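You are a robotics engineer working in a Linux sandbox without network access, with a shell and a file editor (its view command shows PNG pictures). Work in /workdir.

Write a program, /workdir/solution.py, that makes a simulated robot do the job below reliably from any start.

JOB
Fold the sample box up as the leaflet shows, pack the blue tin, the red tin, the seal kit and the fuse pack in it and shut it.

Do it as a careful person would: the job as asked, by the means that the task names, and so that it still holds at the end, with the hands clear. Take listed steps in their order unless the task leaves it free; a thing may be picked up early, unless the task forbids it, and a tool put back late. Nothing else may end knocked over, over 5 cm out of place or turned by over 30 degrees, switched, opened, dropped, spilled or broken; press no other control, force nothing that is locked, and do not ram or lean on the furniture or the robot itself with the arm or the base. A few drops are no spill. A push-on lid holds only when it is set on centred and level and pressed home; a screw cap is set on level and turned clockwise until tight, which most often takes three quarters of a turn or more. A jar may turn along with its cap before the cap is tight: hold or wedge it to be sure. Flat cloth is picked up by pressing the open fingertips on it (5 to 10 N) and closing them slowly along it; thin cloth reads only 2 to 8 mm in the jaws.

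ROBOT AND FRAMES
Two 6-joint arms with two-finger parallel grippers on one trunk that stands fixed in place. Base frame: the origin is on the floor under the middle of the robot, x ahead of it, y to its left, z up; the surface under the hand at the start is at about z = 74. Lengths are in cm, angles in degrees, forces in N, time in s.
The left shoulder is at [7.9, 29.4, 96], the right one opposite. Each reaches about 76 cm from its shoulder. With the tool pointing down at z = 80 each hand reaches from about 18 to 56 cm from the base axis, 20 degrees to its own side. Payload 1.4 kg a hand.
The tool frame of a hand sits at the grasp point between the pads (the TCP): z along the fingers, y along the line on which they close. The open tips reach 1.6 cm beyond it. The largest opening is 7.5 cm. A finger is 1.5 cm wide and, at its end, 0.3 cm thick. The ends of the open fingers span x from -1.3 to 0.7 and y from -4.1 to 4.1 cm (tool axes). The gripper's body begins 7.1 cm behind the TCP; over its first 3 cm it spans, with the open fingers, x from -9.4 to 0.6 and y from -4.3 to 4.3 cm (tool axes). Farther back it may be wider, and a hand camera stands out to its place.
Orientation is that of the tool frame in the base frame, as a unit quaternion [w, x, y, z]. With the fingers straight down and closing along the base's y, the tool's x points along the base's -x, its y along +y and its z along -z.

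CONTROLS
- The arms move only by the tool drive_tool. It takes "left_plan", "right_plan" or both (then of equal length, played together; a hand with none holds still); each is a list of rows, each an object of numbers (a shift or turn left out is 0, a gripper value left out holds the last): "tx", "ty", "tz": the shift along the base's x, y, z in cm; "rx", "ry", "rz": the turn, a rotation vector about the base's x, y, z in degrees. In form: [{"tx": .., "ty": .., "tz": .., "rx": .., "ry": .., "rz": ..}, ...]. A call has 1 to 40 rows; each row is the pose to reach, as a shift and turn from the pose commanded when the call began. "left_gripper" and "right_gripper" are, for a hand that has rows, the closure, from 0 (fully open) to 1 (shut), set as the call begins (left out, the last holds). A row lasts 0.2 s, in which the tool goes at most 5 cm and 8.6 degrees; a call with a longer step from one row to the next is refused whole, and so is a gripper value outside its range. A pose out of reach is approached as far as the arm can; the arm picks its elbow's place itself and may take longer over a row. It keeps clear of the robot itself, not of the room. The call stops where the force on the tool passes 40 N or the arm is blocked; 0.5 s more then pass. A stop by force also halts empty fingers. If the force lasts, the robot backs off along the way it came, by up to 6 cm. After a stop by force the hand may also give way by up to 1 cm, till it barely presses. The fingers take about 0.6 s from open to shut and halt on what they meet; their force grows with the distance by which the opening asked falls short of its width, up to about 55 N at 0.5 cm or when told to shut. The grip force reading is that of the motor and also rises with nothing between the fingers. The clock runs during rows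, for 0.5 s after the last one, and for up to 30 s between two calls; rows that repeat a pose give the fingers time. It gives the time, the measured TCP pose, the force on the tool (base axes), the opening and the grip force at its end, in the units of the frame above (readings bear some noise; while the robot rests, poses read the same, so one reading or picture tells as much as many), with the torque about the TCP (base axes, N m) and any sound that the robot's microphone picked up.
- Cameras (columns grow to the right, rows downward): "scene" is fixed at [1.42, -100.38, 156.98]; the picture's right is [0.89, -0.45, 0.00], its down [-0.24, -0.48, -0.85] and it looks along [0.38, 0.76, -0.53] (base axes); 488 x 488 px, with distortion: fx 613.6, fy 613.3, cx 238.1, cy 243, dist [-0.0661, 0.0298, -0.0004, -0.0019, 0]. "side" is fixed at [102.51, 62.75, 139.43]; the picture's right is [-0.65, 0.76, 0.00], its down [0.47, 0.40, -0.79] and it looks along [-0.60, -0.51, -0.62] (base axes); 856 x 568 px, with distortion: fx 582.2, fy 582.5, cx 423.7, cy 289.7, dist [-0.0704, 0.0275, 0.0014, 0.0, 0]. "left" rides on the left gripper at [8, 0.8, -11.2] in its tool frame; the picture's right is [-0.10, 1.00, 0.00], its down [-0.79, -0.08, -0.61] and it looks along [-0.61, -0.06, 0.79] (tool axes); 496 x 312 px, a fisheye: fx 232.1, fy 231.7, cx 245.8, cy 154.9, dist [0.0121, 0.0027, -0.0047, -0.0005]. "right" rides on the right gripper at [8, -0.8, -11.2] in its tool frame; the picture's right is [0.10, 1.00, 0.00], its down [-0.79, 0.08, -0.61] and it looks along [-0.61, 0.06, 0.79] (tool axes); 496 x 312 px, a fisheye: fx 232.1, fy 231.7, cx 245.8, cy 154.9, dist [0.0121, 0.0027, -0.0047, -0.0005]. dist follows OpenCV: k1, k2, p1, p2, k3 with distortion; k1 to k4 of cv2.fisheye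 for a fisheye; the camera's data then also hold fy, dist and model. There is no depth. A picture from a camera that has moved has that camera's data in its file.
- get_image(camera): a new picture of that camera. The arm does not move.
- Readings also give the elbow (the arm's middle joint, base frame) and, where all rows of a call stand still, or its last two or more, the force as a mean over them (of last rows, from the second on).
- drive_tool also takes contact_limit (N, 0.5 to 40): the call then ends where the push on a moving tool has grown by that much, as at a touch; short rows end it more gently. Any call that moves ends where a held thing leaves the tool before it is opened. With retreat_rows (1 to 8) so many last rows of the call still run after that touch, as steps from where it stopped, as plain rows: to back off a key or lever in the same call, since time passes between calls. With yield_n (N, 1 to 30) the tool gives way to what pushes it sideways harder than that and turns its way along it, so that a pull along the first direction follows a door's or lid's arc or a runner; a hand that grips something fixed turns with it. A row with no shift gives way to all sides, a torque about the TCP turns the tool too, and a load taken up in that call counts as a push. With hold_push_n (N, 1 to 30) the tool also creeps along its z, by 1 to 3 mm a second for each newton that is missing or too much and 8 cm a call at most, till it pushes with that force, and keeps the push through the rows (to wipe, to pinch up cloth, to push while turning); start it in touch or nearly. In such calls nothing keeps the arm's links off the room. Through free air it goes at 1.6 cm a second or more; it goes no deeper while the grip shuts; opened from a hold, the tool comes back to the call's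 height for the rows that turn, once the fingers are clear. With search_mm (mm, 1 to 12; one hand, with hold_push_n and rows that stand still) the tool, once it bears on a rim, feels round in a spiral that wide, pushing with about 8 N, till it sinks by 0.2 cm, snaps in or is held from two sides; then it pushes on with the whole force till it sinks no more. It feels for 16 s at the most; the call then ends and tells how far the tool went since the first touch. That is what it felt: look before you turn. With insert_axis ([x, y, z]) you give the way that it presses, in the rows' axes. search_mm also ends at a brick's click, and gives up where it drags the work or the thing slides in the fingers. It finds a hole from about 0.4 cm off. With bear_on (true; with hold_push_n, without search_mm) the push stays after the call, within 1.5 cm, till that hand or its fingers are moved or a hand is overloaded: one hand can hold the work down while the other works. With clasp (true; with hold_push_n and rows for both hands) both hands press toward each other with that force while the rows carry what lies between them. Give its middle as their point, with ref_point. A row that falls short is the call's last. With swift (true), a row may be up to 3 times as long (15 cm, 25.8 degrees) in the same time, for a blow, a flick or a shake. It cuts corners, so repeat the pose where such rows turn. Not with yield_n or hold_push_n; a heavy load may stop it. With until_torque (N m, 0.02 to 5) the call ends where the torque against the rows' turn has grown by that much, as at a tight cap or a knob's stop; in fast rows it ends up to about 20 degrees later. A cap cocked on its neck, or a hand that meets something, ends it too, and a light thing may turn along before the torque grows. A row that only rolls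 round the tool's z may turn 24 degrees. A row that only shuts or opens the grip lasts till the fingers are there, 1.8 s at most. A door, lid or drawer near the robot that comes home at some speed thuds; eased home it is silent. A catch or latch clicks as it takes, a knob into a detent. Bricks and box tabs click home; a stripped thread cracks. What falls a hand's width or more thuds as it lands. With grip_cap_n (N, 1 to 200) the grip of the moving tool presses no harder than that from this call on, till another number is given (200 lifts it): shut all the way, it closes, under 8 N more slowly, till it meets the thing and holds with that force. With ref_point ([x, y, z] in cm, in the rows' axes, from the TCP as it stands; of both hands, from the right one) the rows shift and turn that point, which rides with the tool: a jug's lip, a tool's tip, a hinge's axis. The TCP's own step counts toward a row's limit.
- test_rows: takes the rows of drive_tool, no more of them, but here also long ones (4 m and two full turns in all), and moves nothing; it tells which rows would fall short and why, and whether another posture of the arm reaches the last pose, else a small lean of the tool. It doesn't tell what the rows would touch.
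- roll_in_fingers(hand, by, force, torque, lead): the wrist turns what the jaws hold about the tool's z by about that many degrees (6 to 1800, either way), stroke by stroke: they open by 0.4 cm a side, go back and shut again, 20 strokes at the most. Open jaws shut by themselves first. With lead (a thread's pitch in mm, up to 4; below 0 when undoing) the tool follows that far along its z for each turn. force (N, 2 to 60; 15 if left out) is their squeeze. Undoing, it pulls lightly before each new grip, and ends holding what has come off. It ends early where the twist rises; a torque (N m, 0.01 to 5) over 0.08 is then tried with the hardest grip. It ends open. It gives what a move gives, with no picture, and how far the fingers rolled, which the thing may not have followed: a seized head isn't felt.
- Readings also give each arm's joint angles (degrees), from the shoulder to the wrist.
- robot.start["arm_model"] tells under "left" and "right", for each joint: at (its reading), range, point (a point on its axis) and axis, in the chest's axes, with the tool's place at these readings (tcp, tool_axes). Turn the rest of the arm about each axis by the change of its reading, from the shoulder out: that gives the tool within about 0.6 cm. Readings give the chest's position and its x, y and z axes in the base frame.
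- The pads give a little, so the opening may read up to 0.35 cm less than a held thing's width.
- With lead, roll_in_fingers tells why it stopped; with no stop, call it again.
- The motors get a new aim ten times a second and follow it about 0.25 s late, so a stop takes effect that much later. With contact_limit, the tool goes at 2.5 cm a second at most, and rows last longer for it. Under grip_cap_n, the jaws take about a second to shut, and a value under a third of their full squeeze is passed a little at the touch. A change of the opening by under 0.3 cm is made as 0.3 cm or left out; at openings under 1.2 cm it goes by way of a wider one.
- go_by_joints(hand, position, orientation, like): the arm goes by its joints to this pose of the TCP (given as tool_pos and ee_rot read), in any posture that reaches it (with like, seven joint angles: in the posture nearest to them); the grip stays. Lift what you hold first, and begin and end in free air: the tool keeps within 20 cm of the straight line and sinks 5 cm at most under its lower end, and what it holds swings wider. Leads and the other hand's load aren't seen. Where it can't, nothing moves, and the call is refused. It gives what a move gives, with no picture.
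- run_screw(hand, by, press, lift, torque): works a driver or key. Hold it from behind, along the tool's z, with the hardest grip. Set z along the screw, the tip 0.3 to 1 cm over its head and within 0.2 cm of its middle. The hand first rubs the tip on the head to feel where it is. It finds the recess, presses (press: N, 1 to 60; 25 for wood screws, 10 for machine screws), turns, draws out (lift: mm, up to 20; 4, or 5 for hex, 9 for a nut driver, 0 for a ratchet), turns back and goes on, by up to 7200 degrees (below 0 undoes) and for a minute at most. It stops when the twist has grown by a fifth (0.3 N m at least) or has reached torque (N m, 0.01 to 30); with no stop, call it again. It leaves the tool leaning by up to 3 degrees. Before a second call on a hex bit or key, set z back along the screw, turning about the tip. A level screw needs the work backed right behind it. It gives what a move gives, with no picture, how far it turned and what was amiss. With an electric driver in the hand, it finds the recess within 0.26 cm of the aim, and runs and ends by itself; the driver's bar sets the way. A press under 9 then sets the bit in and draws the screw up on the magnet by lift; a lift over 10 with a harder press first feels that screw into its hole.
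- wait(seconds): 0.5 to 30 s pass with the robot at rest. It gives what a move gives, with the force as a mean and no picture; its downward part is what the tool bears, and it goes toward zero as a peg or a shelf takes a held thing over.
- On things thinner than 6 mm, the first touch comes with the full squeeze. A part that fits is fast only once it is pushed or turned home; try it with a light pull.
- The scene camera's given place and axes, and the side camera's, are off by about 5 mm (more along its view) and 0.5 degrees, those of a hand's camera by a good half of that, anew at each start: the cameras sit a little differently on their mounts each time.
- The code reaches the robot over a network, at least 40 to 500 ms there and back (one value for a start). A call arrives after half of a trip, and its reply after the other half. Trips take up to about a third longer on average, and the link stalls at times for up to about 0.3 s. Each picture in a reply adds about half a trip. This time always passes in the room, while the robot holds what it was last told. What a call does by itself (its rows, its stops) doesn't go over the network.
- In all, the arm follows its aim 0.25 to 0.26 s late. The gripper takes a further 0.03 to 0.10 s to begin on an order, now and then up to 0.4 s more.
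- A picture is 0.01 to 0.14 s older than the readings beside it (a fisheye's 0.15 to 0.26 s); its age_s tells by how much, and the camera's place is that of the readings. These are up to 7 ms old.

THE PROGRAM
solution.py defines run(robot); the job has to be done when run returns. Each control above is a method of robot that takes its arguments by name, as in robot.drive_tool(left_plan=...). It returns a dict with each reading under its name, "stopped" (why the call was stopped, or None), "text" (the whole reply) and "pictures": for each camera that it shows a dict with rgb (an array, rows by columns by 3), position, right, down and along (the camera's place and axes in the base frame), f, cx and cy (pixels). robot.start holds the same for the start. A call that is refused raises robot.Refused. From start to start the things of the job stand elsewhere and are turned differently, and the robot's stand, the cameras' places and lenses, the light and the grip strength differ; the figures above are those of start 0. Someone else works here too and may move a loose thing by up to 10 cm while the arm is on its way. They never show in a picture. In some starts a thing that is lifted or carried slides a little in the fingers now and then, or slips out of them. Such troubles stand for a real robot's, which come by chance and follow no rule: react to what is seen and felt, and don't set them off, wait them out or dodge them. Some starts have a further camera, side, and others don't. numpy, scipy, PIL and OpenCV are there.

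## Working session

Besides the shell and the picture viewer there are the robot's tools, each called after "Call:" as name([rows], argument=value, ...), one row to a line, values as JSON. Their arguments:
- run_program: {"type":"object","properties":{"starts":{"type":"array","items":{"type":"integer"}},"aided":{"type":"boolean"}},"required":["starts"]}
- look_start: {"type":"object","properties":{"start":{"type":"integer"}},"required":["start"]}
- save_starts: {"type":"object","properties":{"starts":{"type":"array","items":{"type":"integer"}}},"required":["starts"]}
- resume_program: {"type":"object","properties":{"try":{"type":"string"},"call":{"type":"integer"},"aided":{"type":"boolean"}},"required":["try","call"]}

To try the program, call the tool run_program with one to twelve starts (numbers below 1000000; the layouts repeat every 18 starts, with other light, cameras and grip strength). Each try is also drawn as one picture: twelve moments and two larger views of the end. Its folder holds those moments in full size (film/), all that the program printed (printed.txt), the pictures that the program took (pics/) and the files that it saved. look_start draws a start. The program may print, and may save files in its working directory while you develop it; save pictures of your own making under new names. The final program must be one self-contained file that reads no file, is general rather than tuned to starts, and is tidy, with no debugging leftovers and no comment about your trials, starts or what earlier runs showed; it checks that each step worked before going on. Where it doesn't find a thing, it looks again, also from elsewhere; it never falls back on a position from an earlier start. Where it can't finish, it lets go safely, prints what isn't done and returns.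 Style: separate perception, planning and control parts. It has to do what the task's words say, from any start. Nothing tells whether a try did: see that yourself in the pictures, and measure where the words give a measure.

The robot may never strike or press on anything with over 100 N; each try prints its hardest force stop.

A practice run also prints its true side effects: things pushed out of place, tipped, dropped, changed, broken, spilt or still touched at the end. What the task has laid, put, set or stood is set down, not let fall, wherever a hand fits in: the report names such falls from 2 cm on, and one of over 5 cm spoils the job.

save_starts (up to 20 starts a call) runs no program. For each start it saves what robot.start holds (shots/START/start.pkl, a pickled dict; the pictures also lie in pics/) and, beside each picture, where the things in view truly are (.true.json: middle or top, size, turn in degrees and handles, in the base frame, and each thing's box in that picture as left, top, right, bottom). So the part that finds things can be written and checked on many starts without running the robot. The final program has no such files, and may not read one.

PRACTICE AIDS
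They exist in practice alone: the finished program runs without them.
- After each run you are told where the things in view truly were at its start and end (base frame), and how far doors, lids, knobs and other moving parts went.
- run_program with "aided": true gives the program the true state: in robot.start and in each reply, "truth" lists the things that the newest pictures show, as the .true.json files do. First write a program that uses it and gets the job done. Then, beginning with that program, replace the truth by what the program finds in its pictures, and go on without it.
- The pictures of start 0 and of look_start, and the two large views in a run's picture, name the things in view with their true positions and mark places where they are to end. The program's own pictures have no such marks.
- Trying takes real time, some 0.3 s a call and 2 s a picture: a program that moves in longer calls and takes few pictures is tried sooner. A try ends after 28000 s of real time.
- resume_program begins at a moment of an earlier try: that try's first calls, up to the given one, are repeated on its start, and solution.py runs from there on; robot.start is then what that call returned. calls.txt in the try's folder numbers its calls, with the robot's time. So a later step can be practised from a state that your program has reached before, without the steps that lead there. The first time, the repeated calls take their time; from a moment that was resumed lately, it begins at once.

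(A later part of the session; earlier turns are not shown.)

View /workdir/view/a.png

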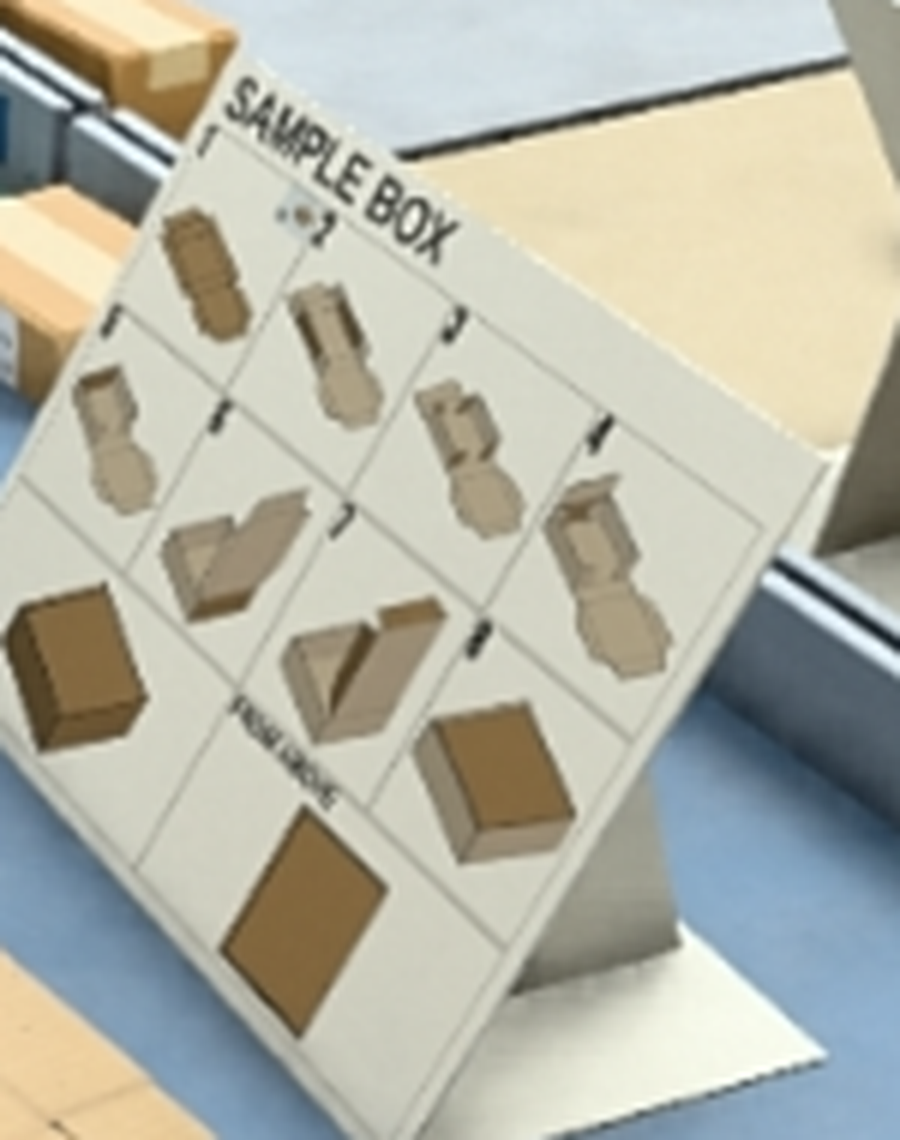

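```bash
cd /workdir; cat > dev/mont.py <<'E'
import sys
from PIL import Image, ImageDraw
def mont(files,cols,w,out,labels=None):
    ims=[Image.open(f).convert('RGB') if isinstance(f,str) else f for f in files]
    h=int(w*ims[0].height/ims[0].width)
    rows=(len(ims)+cols-1)//cols
    M=Image.new('RGB',(cols*w,rows*h))
    for i,im in enumerate(ims):
        im=im.resize((w,h),Image.LANCZOS)
        ImageDraw.Draw(im).text((3,3),labels[i] if labels else str(i),fill=(255,0,0))
        M.paste(im,((i%cols)*w,(i//cols)*h))
    M.save(out)
if __name__=='__main__':
    mont(sys.argv[4:],int(sys.argv[2]),int(sys.argv[3]),sys.argv[1],[f.split('/')[-1] for f in sys.argv[4:]])
E
python3 -c "
import sys; sys.path.insert(0,'dev')
from mont import mont
mont([f'shots/{i}/pics/000_scene.png' for i in range(9)],3,488,'view/a.png')
mont([f'shots/{i}/pics/000_scene.png' for i in range(9,18)],3,488,'view/b.png',[str(i) for i in range(9,18)])
"
```

```text
(no output)
```

View /workdir/view/a.png

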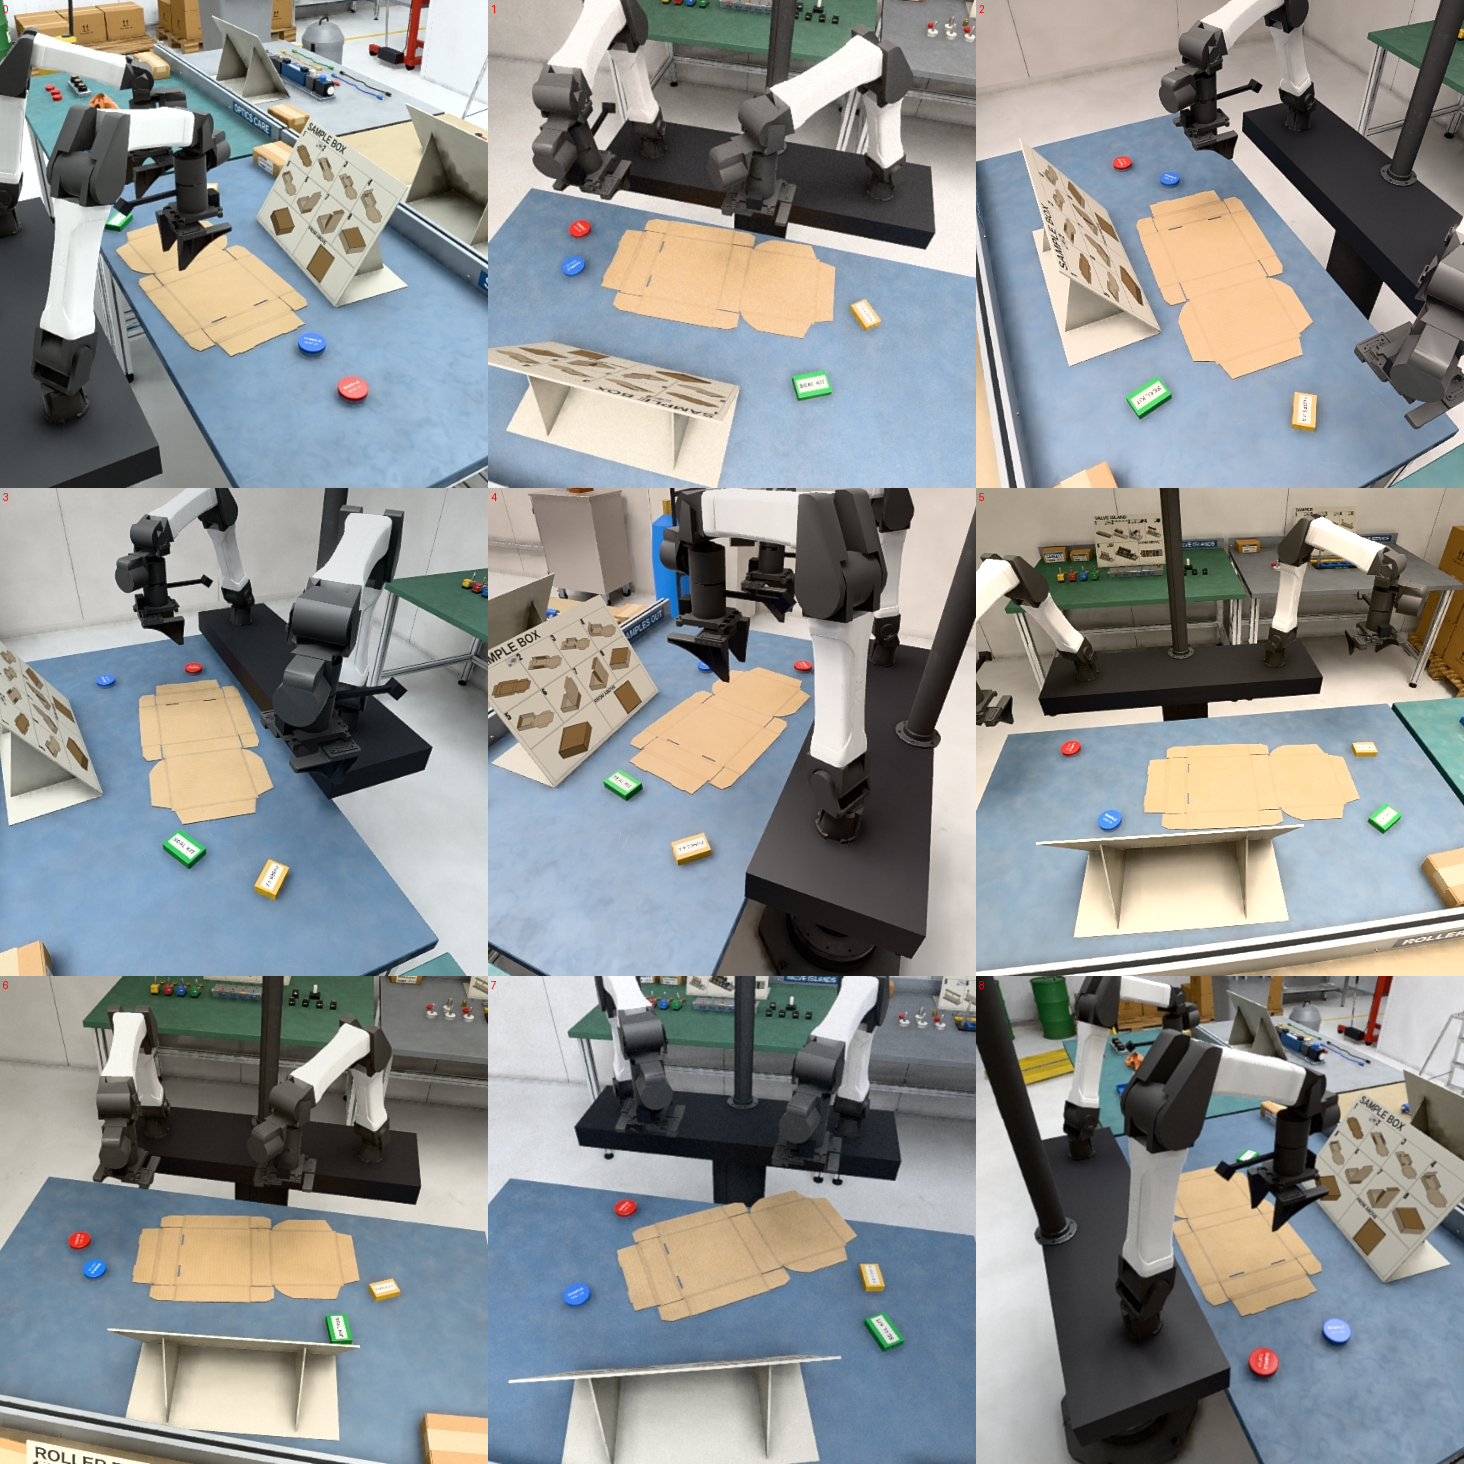

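View /workdir/view/b.png

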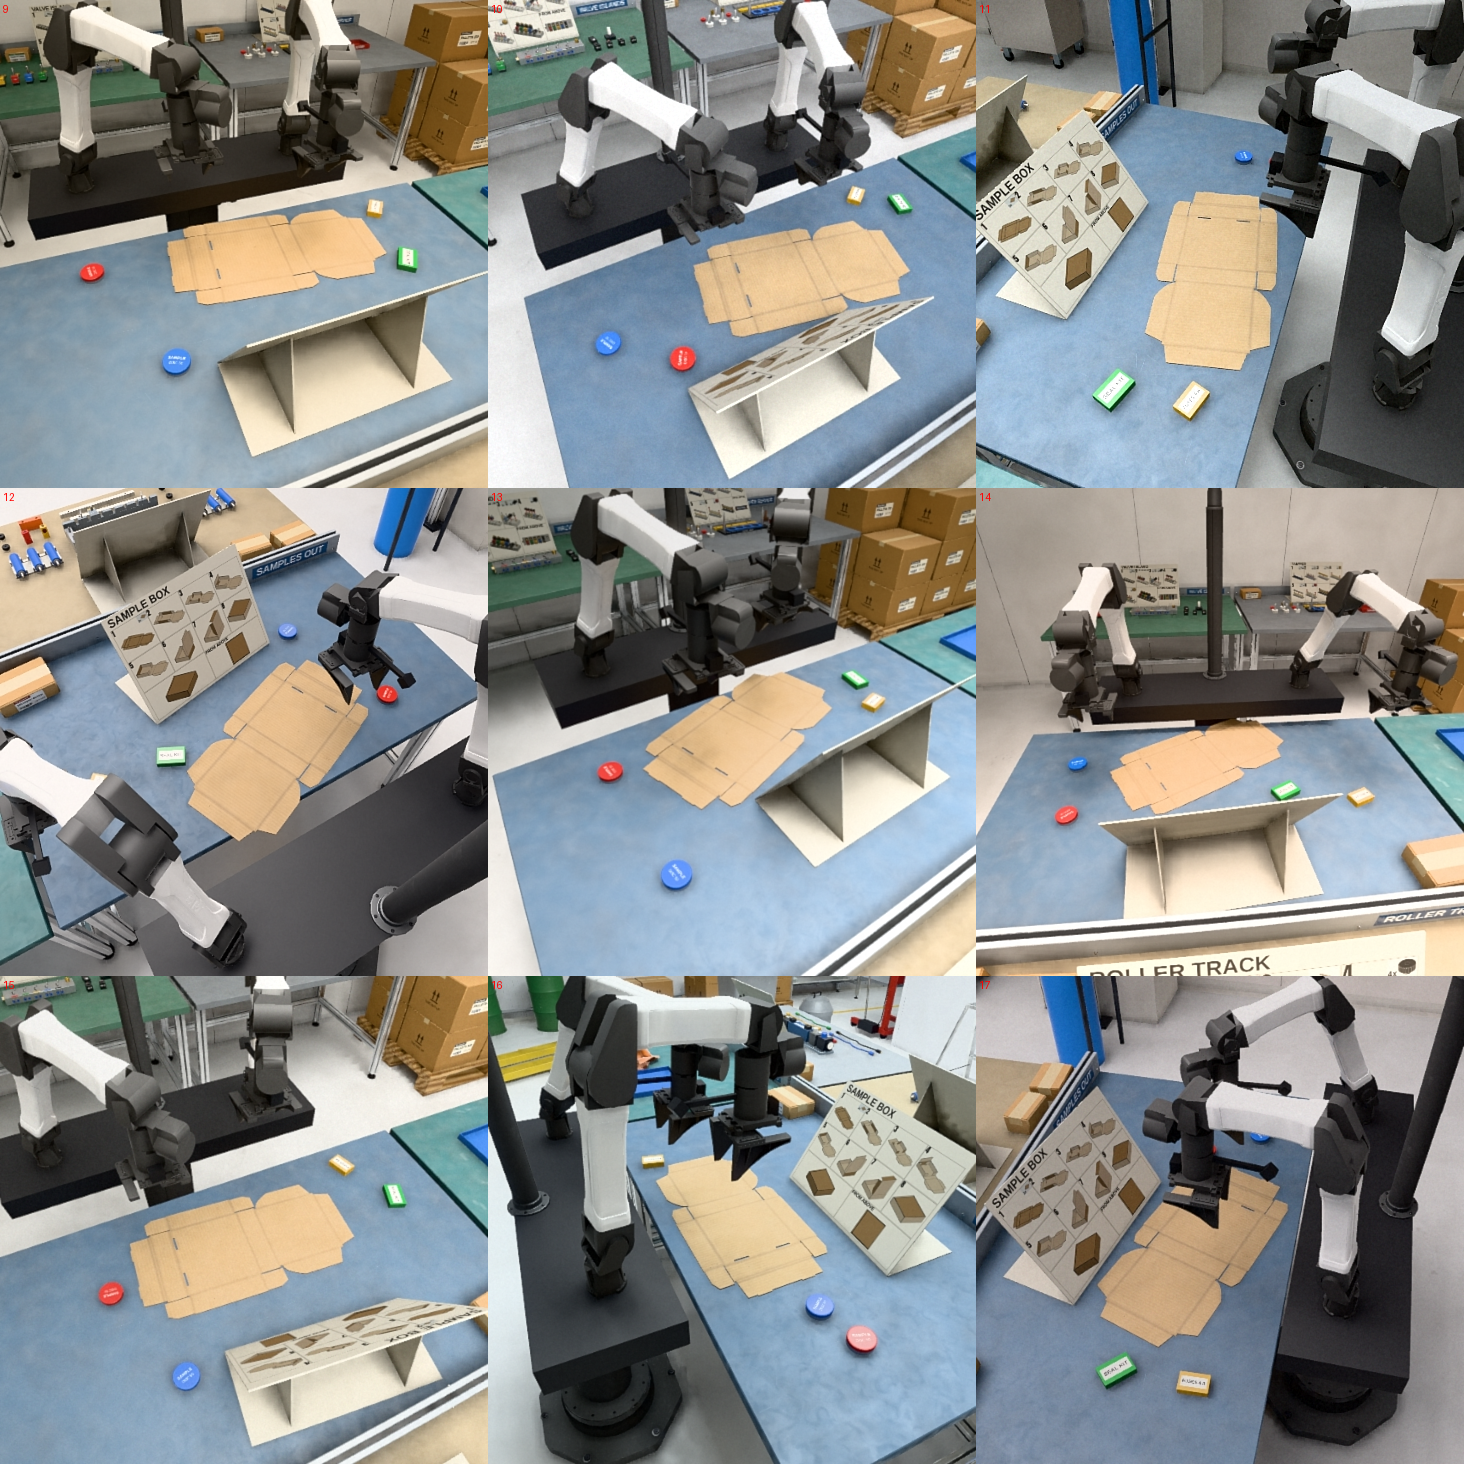

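```bash
cd /workdir; cat > solution.py <<'E'
import numpy as np, os, sys, time, pickle
from scipy.spatial.transform import Rotation as Rot
def R_of(q): return Rot.from_quat([q[1],q[2],q[3],q[0]]).as_matrix()
def q_of(R):
    q=Rot.from_matrix(R).as_quat(); return [q[3],q[0],q[1],q[2]]
DOWN=np.diag([-1.,1,-1])
def rv(*a): return Rot.from_rotvec(np.radians(a)).as_matrix()
def run(robot):
    print(os.getcwd(), os.listdir('.'), os.path.exists('/workdir/dev'), sys.version, os.cpu_count())
    print([m for m in dir(robot) if not m.startswith('_')])
    print(list(robot.start.keys()))
    for t in robot.start.get('truth',[]): print(t)
    r=robot.drive_tool(right_plan=[{'ty':-4*i} for i in range(1,7)])
    print(r['text'], list(r['pictures']), list(r.keys()))
    def go(h,p,R):
        try:
            r=robot.go_by_joints(hand=h,position=list(p),orientation=q_of(R))
            print(r['text'])
        except robot.Refused as e: print('refused',e)
    for p,a in [((48,12,112),-40),((55,15,108),-45),((55,0,108),-45),((52,8,98),-45)]:
        go('left',p,rv(0,a,0)@DOWN)
        robot.wait(seconds=0.5)
        r=robot.get_image(camera='left')
    print(r['text'], list(r.keys()))
    for p,a in [((48,-8,88),0),((48,8,88),0),((48,25,88),0)]:
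        go('left',p,rv(0,a,0)@DOWN)
        robot.wait(seconds=0.5)
        r=robot.get_image(camera='left')
    for t in r.get('truth',[]): print(t)
    print(robot.test_rows(left_plan=[{'tx':40}]))
E
```

```text
(no output)
```

Call:
run_program(starts=[0], aided=true)

```text
start 0: the program ran to its end; ended at 15 s after 23 calls; force stops 0; side effects: none; picture: runs/002_start0/film.png
truly, at the start (base frame, cm): sample box middle [46.0, 0.4, 74.1], turned 6.0 degrees; blue tin middle [54.4, -24.9, 74.9], turned -44.0 degrees; sample box inside top [46.0, 0.5, 74.3], turned 6.0 degrees; red tin middle [54.4, -38.9, 74.9], turned 2.0 degrees; seal kit middle [34.7, 40.5, 74.9], turned 44.0 degrees; fuse pack middle [63.2, 46.7, 74.9], turned -28.0 degrees; sample box left front ear middle [35.1, -12.5, 74.1], turned to -0.0 degrees (shut 90.0, open 0.0); sample box left lid wing middle [32.7, 22.2, 74.1], turned to 0.0 degrees (shut 90.0, open 0.0); sample box left side middle [34.0, -0.8, 74.1], turned to 0.0 degrees (shut 90.0, open 0.0); sample box left back ear middle [32.8, 10.7, 74.1], turned to 0.0 degrees (shut 90.0, open 0.0); sample box lid middle [43.8, 23.0, 74.1], turned to 0.0 degrees (shut 90.0, open 0.0); sample box back wall middle [44.9, 11.9, 74.1], turned to -0.0 degrees (shut 90.0, open 0.0); sample box front wall middle [47.2, -11.2, 74.1], turned to -0.0 degrees (shut 90.0, open 0.0); sample box wall top middle [47.4, -14.0, 74.1], turned to -0.0 degrees (shut 90.0, open 0.0); sample box lid flap middle [42.7, 33.6, 74.1], turned to 0.0 degrees (shut 90.0, open 0.0); sample box inner wall middle [47.7, -16.7, 74.1], turned to 0.0 degrees (shut 90.0, open 0.0)
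truly, at the end (base frame, cm): sample box middle [46.0, 0.4, 74.1], turned 6.0 degrees; blue tin middle [54.4, -24.9, 74.9], turned -44.0 degrees; sample box inside top [46.0, 0.5, 74.3], turned 6.0 degrees; red tin middle [54.4, -38.9, 74.9], turned 2.0 degrees; seal kit middle [34.7, 40.5, 74.9], turned 44.0 degrees; fuse pack middle [63.2, 46.7, 74.9], turned -28.0 degrees; sample box lid middle [43.8, 23.0, 74.1], turned to 0.0 degrees (shut 90.0, open 0.0); sample box right lid wing middle [54.8, 24.4, 74.1], turned to 0.0 degrees (shut 90.0, open 0.0); sample box lid flap middle [42.7, 33.6, 74.1], turned to 0.0 degrees (shut 90.0, open 0.0); sample box back wall middle [44.9, 11.9, 74.1], turned to -0.0 degrees (shut 90.0, open 0.0); sample box right back ear middle [56.9, 13.1, 74.1], turned to 0.0 degrees (shut 90.0, open 0.0); sample box left lid wing middle [32.7, 22.2, 74.1], turned to 0.0 degrees (shut 90.0, open 0.0); sample box left back ear middle [32.8, 10.7, 74.1], turned to 0.0 degrees (shut 90.0, open 0.0); sample box right side middle [58.1, 1.6, 74.1], turned to 0.0 degrees (shut 90.0, open 0.0); sample box left front ear middle [35.1, -12.5, 74.1], turned to -0.0 degrees (shut 90.0, open 0.0); sample box inner wall middle [47.7, -16.7, 74.1], turned to 0.0 degrees (shut 90.0, open 0.0)
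truly, parts that move: sample box left front ear turns from 90 (shut) to 0 (open) degrees: -0 at the start, -0 to -0 on the way, -0 at the end; sample box left lid wing turns from 90 (shut) to 0 (open) degrees: 0 at the start, 0 to 0 on the way, 0 at the end; sample box left side turns from 90 (shut) to 0 (open) degrees: 0 at the start, 0 to 0 on the way, 0 at the end; sample box left back ear turns from 90 (shut) to 0 (open) degrees: 0 at the start, 0 to 0 on the way, 0 at the end; sample box lid turns from 90 (shut) to 0 (open) degrees: 0 at the start, 0 to 0 on the way, 0 at the end; sample box back wall turns from 90 (shut) to 0 (open) degrees: -0 at the start, -0 to -0 on the way, -0 at the end; sample box front wall turns from 90 (shut) to 0 (open) degrees: -0 at the start, -0 to -0 on the way, -0 at the end; sample box wall top turns from 90 (shut) to 0 (open) degrees: -0 at the start, -0 to -0 on the way, -0 at the end
8]}, {'name': 'sample box inside', 'top': [46.0, 0.5, 74.3], 'size': [16.6, 14.6], 'yaw': 6.0}, {'name': 'red tin', 'centre': [54.4, -38.9, 74.9], 'size': [5.5, 5.5, 1.8], 'yaw': 2.0, 'tilt': 0, 'foot_top_z': [74.0, 75.8]}, {'name': 'seal kit', 'centre': [34.7, 40.5, 74.9], 'size': [7.0, 4.6, 1.8], 'yaw': 44.0, 'tilt': 0, 'foot_top_z': [74.0, 75.8]}, {'name': 'fuse pack', 'centre': [63.2, 46.7, 74.9], 'size': [6.2, 4.0, 1.8], 'yaw': -28.0, 'tilt': 0, 'foot_top_z': [74.0, 75.8]}, {'name': 'sample box lid', 'centre': [43.8, 23.0, 74.1], 'moves': 'turns', 'axis': [1.0, 0.1, 0.0], 'pivot': [44.6, 14.4, 74.1], 'now': 0.0, 'shut_open': [90.0, 0.0]}, {'name': 'sample box right lid wing', 'centre': [54.8, 24.4, 74.1], 'handles': [[56.1, 25.7, 74.1]], 'moves': 'turns', 'axis': [0.1, -1.0, 0.0], 'pivot': [52.9, 23.9, 74.1], 'now': 0.0, 'shut_open': [90.0, 0.0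]}, {'name': 'sample box lid flap', 'centre': [42.7, 33.6, 74.1], 'handles': [[42.6, 34.9, 74.1]], 'moves': 'turns', 'axis': [1.0, 0.1, 0.0], 'pivot': [42.9, 31.6, 74.1], 'now': 0.0, 'shut_open': [90.0, 0.0]}, {'name': 'sample box back wall', 'centre': [44.9, 11.9, 74.1], 'moves': 'turns', 'axis': [1.0, 0.1, 0.0], 'pivot': [45.1, 9.5, 74.1], 'now': -0.0, 'shut_open': [90.0, 0.0]}, {'name': 'sample box right back ear', 'centre': [56.9, 13.1, 74.1], 'handles': [[56.3, 15.1, 74.1]], 'moves': 'turns', 'axis': [1.0, 0.1, 0.0], 'pivot': [57.3, 10.4, 74.1], 'now': 0.0, 'shut_open': [90.0, 0.0]}, {'name': 'sample box left lid wing', 'centre': [32.7, 22.2, 74.1], 'handles': [[31.2, 23.2, 74.1]], 'moves': 'turns', 'axis': [-0.1, 1.0, 0.0], 'pivot': [34.6, 22.1, 74.1], 'now': 0.0, 'shut_open': [90.0, 0.0]}, {'name': 'sample box left back ear', 'centre': [32.8, 10.7, 74.1], 'handles': [[33.6, 12.9, 74.1]], 'moves': 'turns', 'axis': [1.0, 0.1, 0.0], 'pivot': [33.0, 8.0, 74.1], 'now': 0.0, 'shut_open': [90.0, 0.0]}, {'name': 'sample box right side', 'centre': [58.1, 1.6, 74.1], 'moves': 'turns', 'axis': [0.1, -1.0, 0.0], 'pivot': [55.6, 1.3, 74.1], 'now': 0.0, 'shut_open': [90.0, 0.0]}, {'name': 'sample box left front ear', 'centre': [35.1, -12.5, 74.1], 'handles': [[36.3, -14.7, 74.1]], 'moves': 'turns', 'axis': [-1.0, -0.1, 0.0], 'pivot': [34.8, -9.6, 74.1], 'now': -0.0, 'shut_open': [90.0, 0.0]}, {'name': 'sample box inner wall', 'centre': [47.7, -16.7, 74.1], 'handles': [[47.9, -18.3, 74.1]], 'moves': 'turns', 'axis': [-1.0, -0.1, 0.0], 'pivot': [47.5, -14.3, 74.1], 'now': 0.0, 'shut_open': [90.0, 0.0]}], 'pictures': {}}
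```

```bash
cd /workdir; ls runs/002_start0 runs/002_start0/*/; cat runs/002_start0/calls.txt | cut -c1-200 | head -30; grep -v "^{'name" runs/002_start0/printed.txt | cut -c1-700 | head -70; tail -1 runs/002_start0/printed.txt | cut -c1-900
```

```text
runs/002_start0:
calls.txt
film
film.png
pics
printed.txt
solution.py

runs/002_start0/film/:
00_0s.png
01_0s.png
02_5s.png
03_5s.png
04_5s.png
05_5s.png
06_11s.png
07_11s.png
08_11s.png
09_11s.png
10_15s.png
11_15s.png

runs/002_start0/pics/:
000_left.json
000_left.png
000_right.json
000_right.png
000_scene.json
000_scene.png
000_side.json
000_side.png
004_left.json
004_left.png
008_left.json
008_left.png
011_left.json
011_left.png
014_left.json
014_left.png
018_left.json
018_left.png
021_left.json
021_left.png
024_left.json
024_left.png
1 1.8 s drive_tool
2 3.2 s go_by_joints
3 4.3 s wait
4 4.3 s get_image
5 5.3 s go_by_joints
6 6.4 s wait
7 6.5 s get_image
8 7.7 s wait
9 7.8 s get_image
10 8.9 s go_by_joints
11 10.0 s wait
12 10.1 s get_image
13 11.4 s wait
14 11.4 s get_image
15 12.7 s wait
16 12.8 s get_image
17 13.9 s go_by_joints
18 15.0 s wait
19 15.1 s get_image
20 15.2 s test_rows
/workdir/runs/002_start0 ['.link', 'solution.py', 'printed.txt', 'pics'] True 3.13.15 (main, Aug  5 2026, 12:25:43) [GCC 15.3.0] 2
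['Refused', 'start']
['stopped', 'text', 't', 'left_tool_pos', 'left_ee_rot', 'left_ft_force', 'left_ft_torque', 'left_finger_gap', 'left_finger_force', 'left_joint angles', 'left_elbow', 'right_tool_pos', 'right_ee_rot', 'right_ft_force', 'right_ft_torque', 'right_finger_gap', 'right_finger_force', 'right_joint angles', 'right_elbow', 'chest position', 'chest axes', 'truth', 'pictures', 'arm_model']
t: 1.8
left_tool_pos: [34.01, 19.96, 95.15]
left_ee_rot: [0.0, 0.0, 1.0, -0.003]
left_ft_force: [0.0, 0.0, -0.6]
left_ft_torque: [0.0, -0.04, 0.04]
left_finger_gap: 7.5
left_finger_force: 0.0
left_joint angles: [17.0, 14.8, 0.0, 94.2, 70.8, 89.6, 17.0]
left_elbow: [14.38, 27.4, 121.5]
right_tool_pos: [31.67, -33.71, 95.06]
right_ee_rot: [-0.003, -0.001, 1.0, -0.002]
right_ft_force: [-3.7, 0.9, -2.8]
right_ft_torque: [-0.03, -0.02, -0.07]
right_finger_gap: 7.5
right_finger_force: 0.0
right_joint angles: [-6.9, 7.4, 0.0, 103.5, 69.4, 90.2, -7.0]
right_elbow: [11.41, -30.6, 122.22]
right joints allow a turn about the tool's z of: [130.0, -110.0]
chest position: [-0.0, -0.01, 96.01]
chest axes: [[1.0, 0.0, 0.0], [0.0, 1.0, 0.0], [0.0, 0.0, 1.0]] [] ['stopped', 'text', 't', 'left_tool_pos', 'left_ee_rot', 'left_ft_force', 'left_ft_torque', 'left_finger_gap', 'left_finger_force', 'left_joint angles', 'left_elbow', 'right_tool_pos', 'right_ee_rot', 'right_ft_force', 'right_ft_torque', 'right_finger_gap', 'right_finger_force', 'right_joint angles', 'right_elbow', "right joints allow a turn about the tool's z of", 'chest position', 'chest axes', 'truth', 'pictures']
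t: 3.2
left_tool_pos: [47.98, 12.02, 111.93]
left_ee_rot: [0.34, 0.002, 0.94, 0.0]
left_ft_force: [-7.4, 6.2, -8.4]
left_ft_torque: [-0.08, -0.06, -0.07]
left_finger_gap: 7.5
left_finger_force: 0.0
left_joint angles: [27.3, 25.8, 0.0, 45.0, 72.6, 107.0, 21.4]
left_elbow: [18.01, 23.8, 119.81]
right_tool_pos: [31.69, -33.73, 95.06]
right_ee_rot: [-0.002, 0.0, 1.0, -0.001]
right_ft_force: [-2.3, 0.4, -1.7]
right_ft_torque: [-0.09, 0.0, -0.02]
right_finger_gap: 7.5
right_finger_force: 0.0
right_joint angles: [-7.0, 7.4, 0.0, 103.5, 69.4, 90.2, -7.0]
right_elbow: [11.4, -30.7, 122.19]
chest position: [-0.0, -0.01, 96.01]
chest axes: [[1.0, 0.0, 0.0], [0.0, 1.0, 0.0], [0.0, 0.0, 1.0]]
t: 5.3
left_tool_pos: [54.97, 14.97, 108.42]
left_ee_rot: [0.387, -0.001, 0.922, 0.0]
left_ft_force: [-3.8, 0.8, -1.4]
left_ft_torque: [0.05, 0.11, 0.08]
left_finger_gap: 7.5
left_finger_force: 0.1
left_joint angles: [20.5, 27.9, 0.0, 54.4, 54.1, 104.5, 14.7]
left_elbow: [19.41, 24.99, 119.29]
right_tool_pos: [31.7, -33.73, 95.06]
right_ee_rot: [-0.002, 0.0, 1.0, -0.001]
right_ft_force: [-2.3, 0.8, -0.2]
right_ft_torque: [-0.04, -0.02, -0.05]
right_finger_gap: 7.5
right_finger_force: 0.0
right_joint angles: [-7.0, 7.4, 0.0, 103.5, 69.4, 90.2, -6.9]
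right_elbow: [11.4, -30.7, 122.19]
chest position: [-0.0, -0.01, 96.01]
chest axes: [[1.0, 0.0, 0.0], [0.0, 1.0, 0.0], [0.0, 0.0, 1.0]]
refused it found no way there; nothing moved
t: 8.9
left_tool_pos: [52.15, 7.95, 97.64]
left_ee_rot: [0.376, 0.002, 0.926, 0.0]
left_ft_force: [6.3, -3.9, 2.8]
left_ft_torque: [0.07, 0.13, -0.09]
left_finger_gap: 7.5
left_finger_force: 0.1
left_joint angles: [30.3, 26.4, 0.0, 80.5, 33.0, 110.5, 22.5]
{'stopped': None, 'text': 'left hand would fall short: row 1 (row 1: joint 4 at its end (1 is at the shoulder); short by 35.9 cm and 0.0 degrees; no clear posture reaches the last pose from here)', 'left hand would fall short': 'row 1 (row 1: joint 4 at its end (1 is at the shoulder); short by 35.9 cm and 0.0 degrees; no clear posture reaches the last pose from here)', 'truth': [{'name': 'sample box', 'centre': [46.0, 0.4, 74.1], 'size': [19.3, 18.3, 0.3], 'yaw': 6.0, 'tilt': 0, 'foot_top_z': [74.0, 74.3]}, {'name': 'blue tin', 'centre': [54.4, -24.9, 74.9], 'size': [5.5, 5.5, 1.8], 'yaw': -44.0, 'tilt': 0, 'foot_top_z': [74.0, 75.8]}, {'name': 'sample box inside', 'top': [46.0, 0.5, 74.3], 'size': [16.6, 14.6], 'yaw': 6.0}, {'name': 'red tin', 'centre': [54.4, -38.9, 74.9], 'size': [5.5, 5.5, 1.8], 'yaw': 2.0, 'tilt': 0, 'foot_top_z': [74.0, 75.8]}, {'name': 'seal kit', 'centre': [34.7,
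```

```bash
cd /workdir; python3 dev/mont.py view/a.png 2 900 runs/002_start0/pics/{004,008,014,018,024}_left.png; grep "^{'name" runs/002_start0/printed.txt | cut -c1-300 | head -0; grep refused runs/002_start0/printed.txt
```

```text
refused it found no way there; nothing moved
refused it found no way there; nothing moved
refused it found no way there; nothing moved
```

View /workdir/view/a.png

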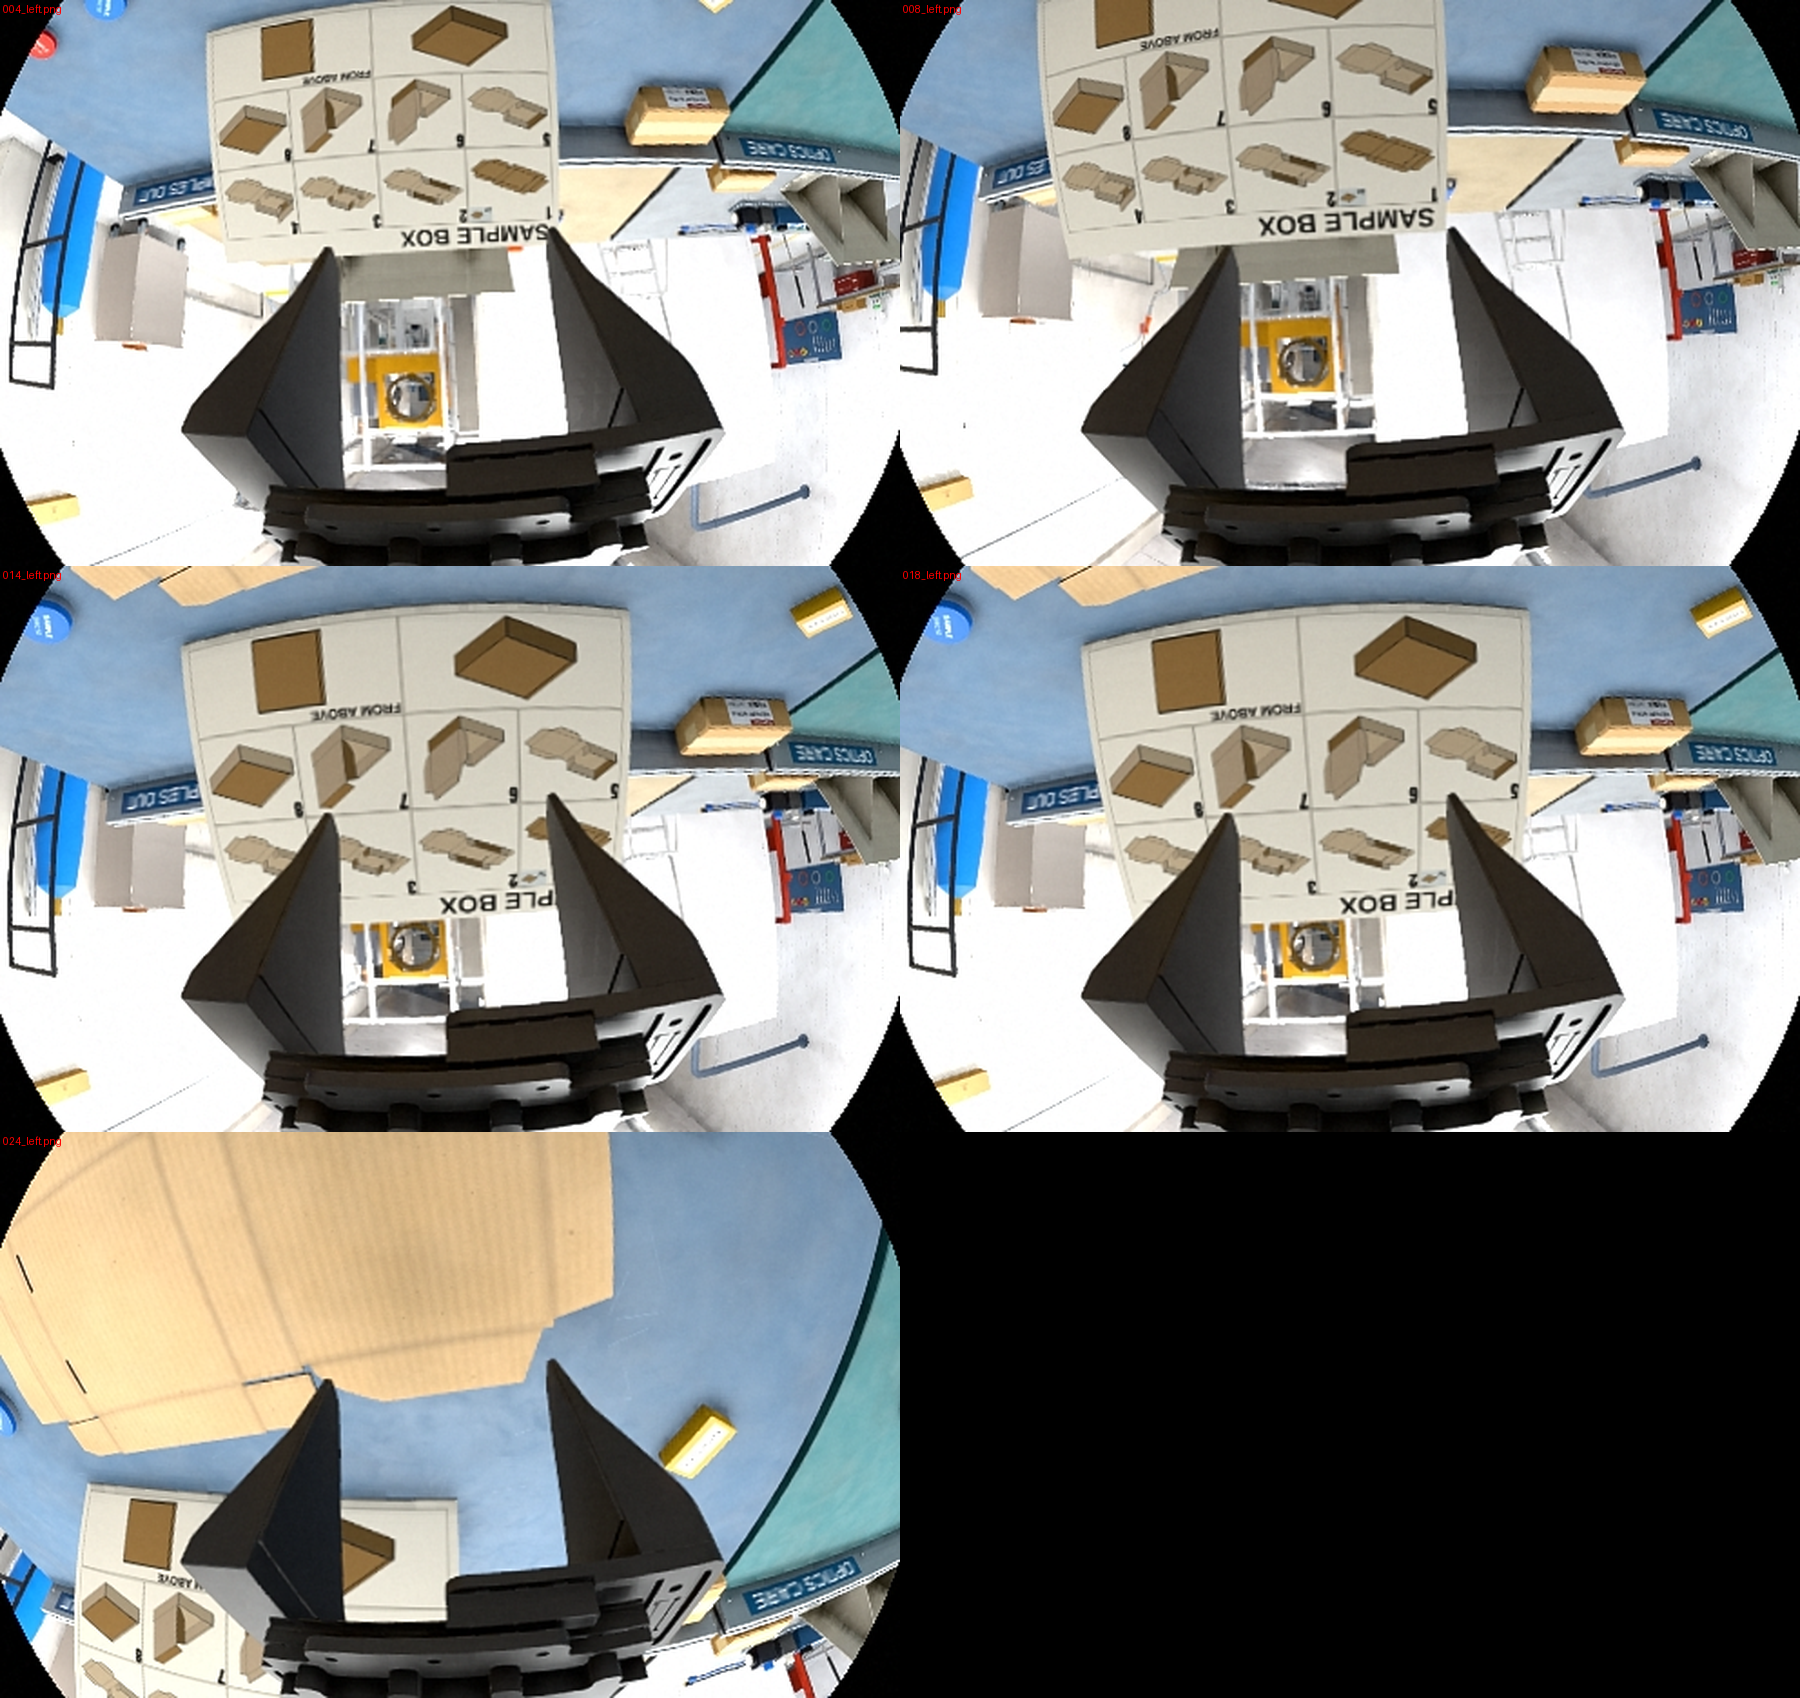

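```bash
cd /workdir; python3 -c "
from PIL import Image
a=Image.open('runs/002_start0/pics/008_left.png').crop((75,0,310,140)).rotate(180).resize((1410,840),Image.LANCZOS)
b=Image.open('runs/002_start0/pics/014_left.png').crop((100,20,350,150)).rotate(180).resize((1410,733),Image.LANCZOS)
M=Image.new('RGB',(1410,1573)); M.paste(a,(0,0)); M.paste(b,(0,840)); M.save('view/a.png')"
```

```text
(no output)
```

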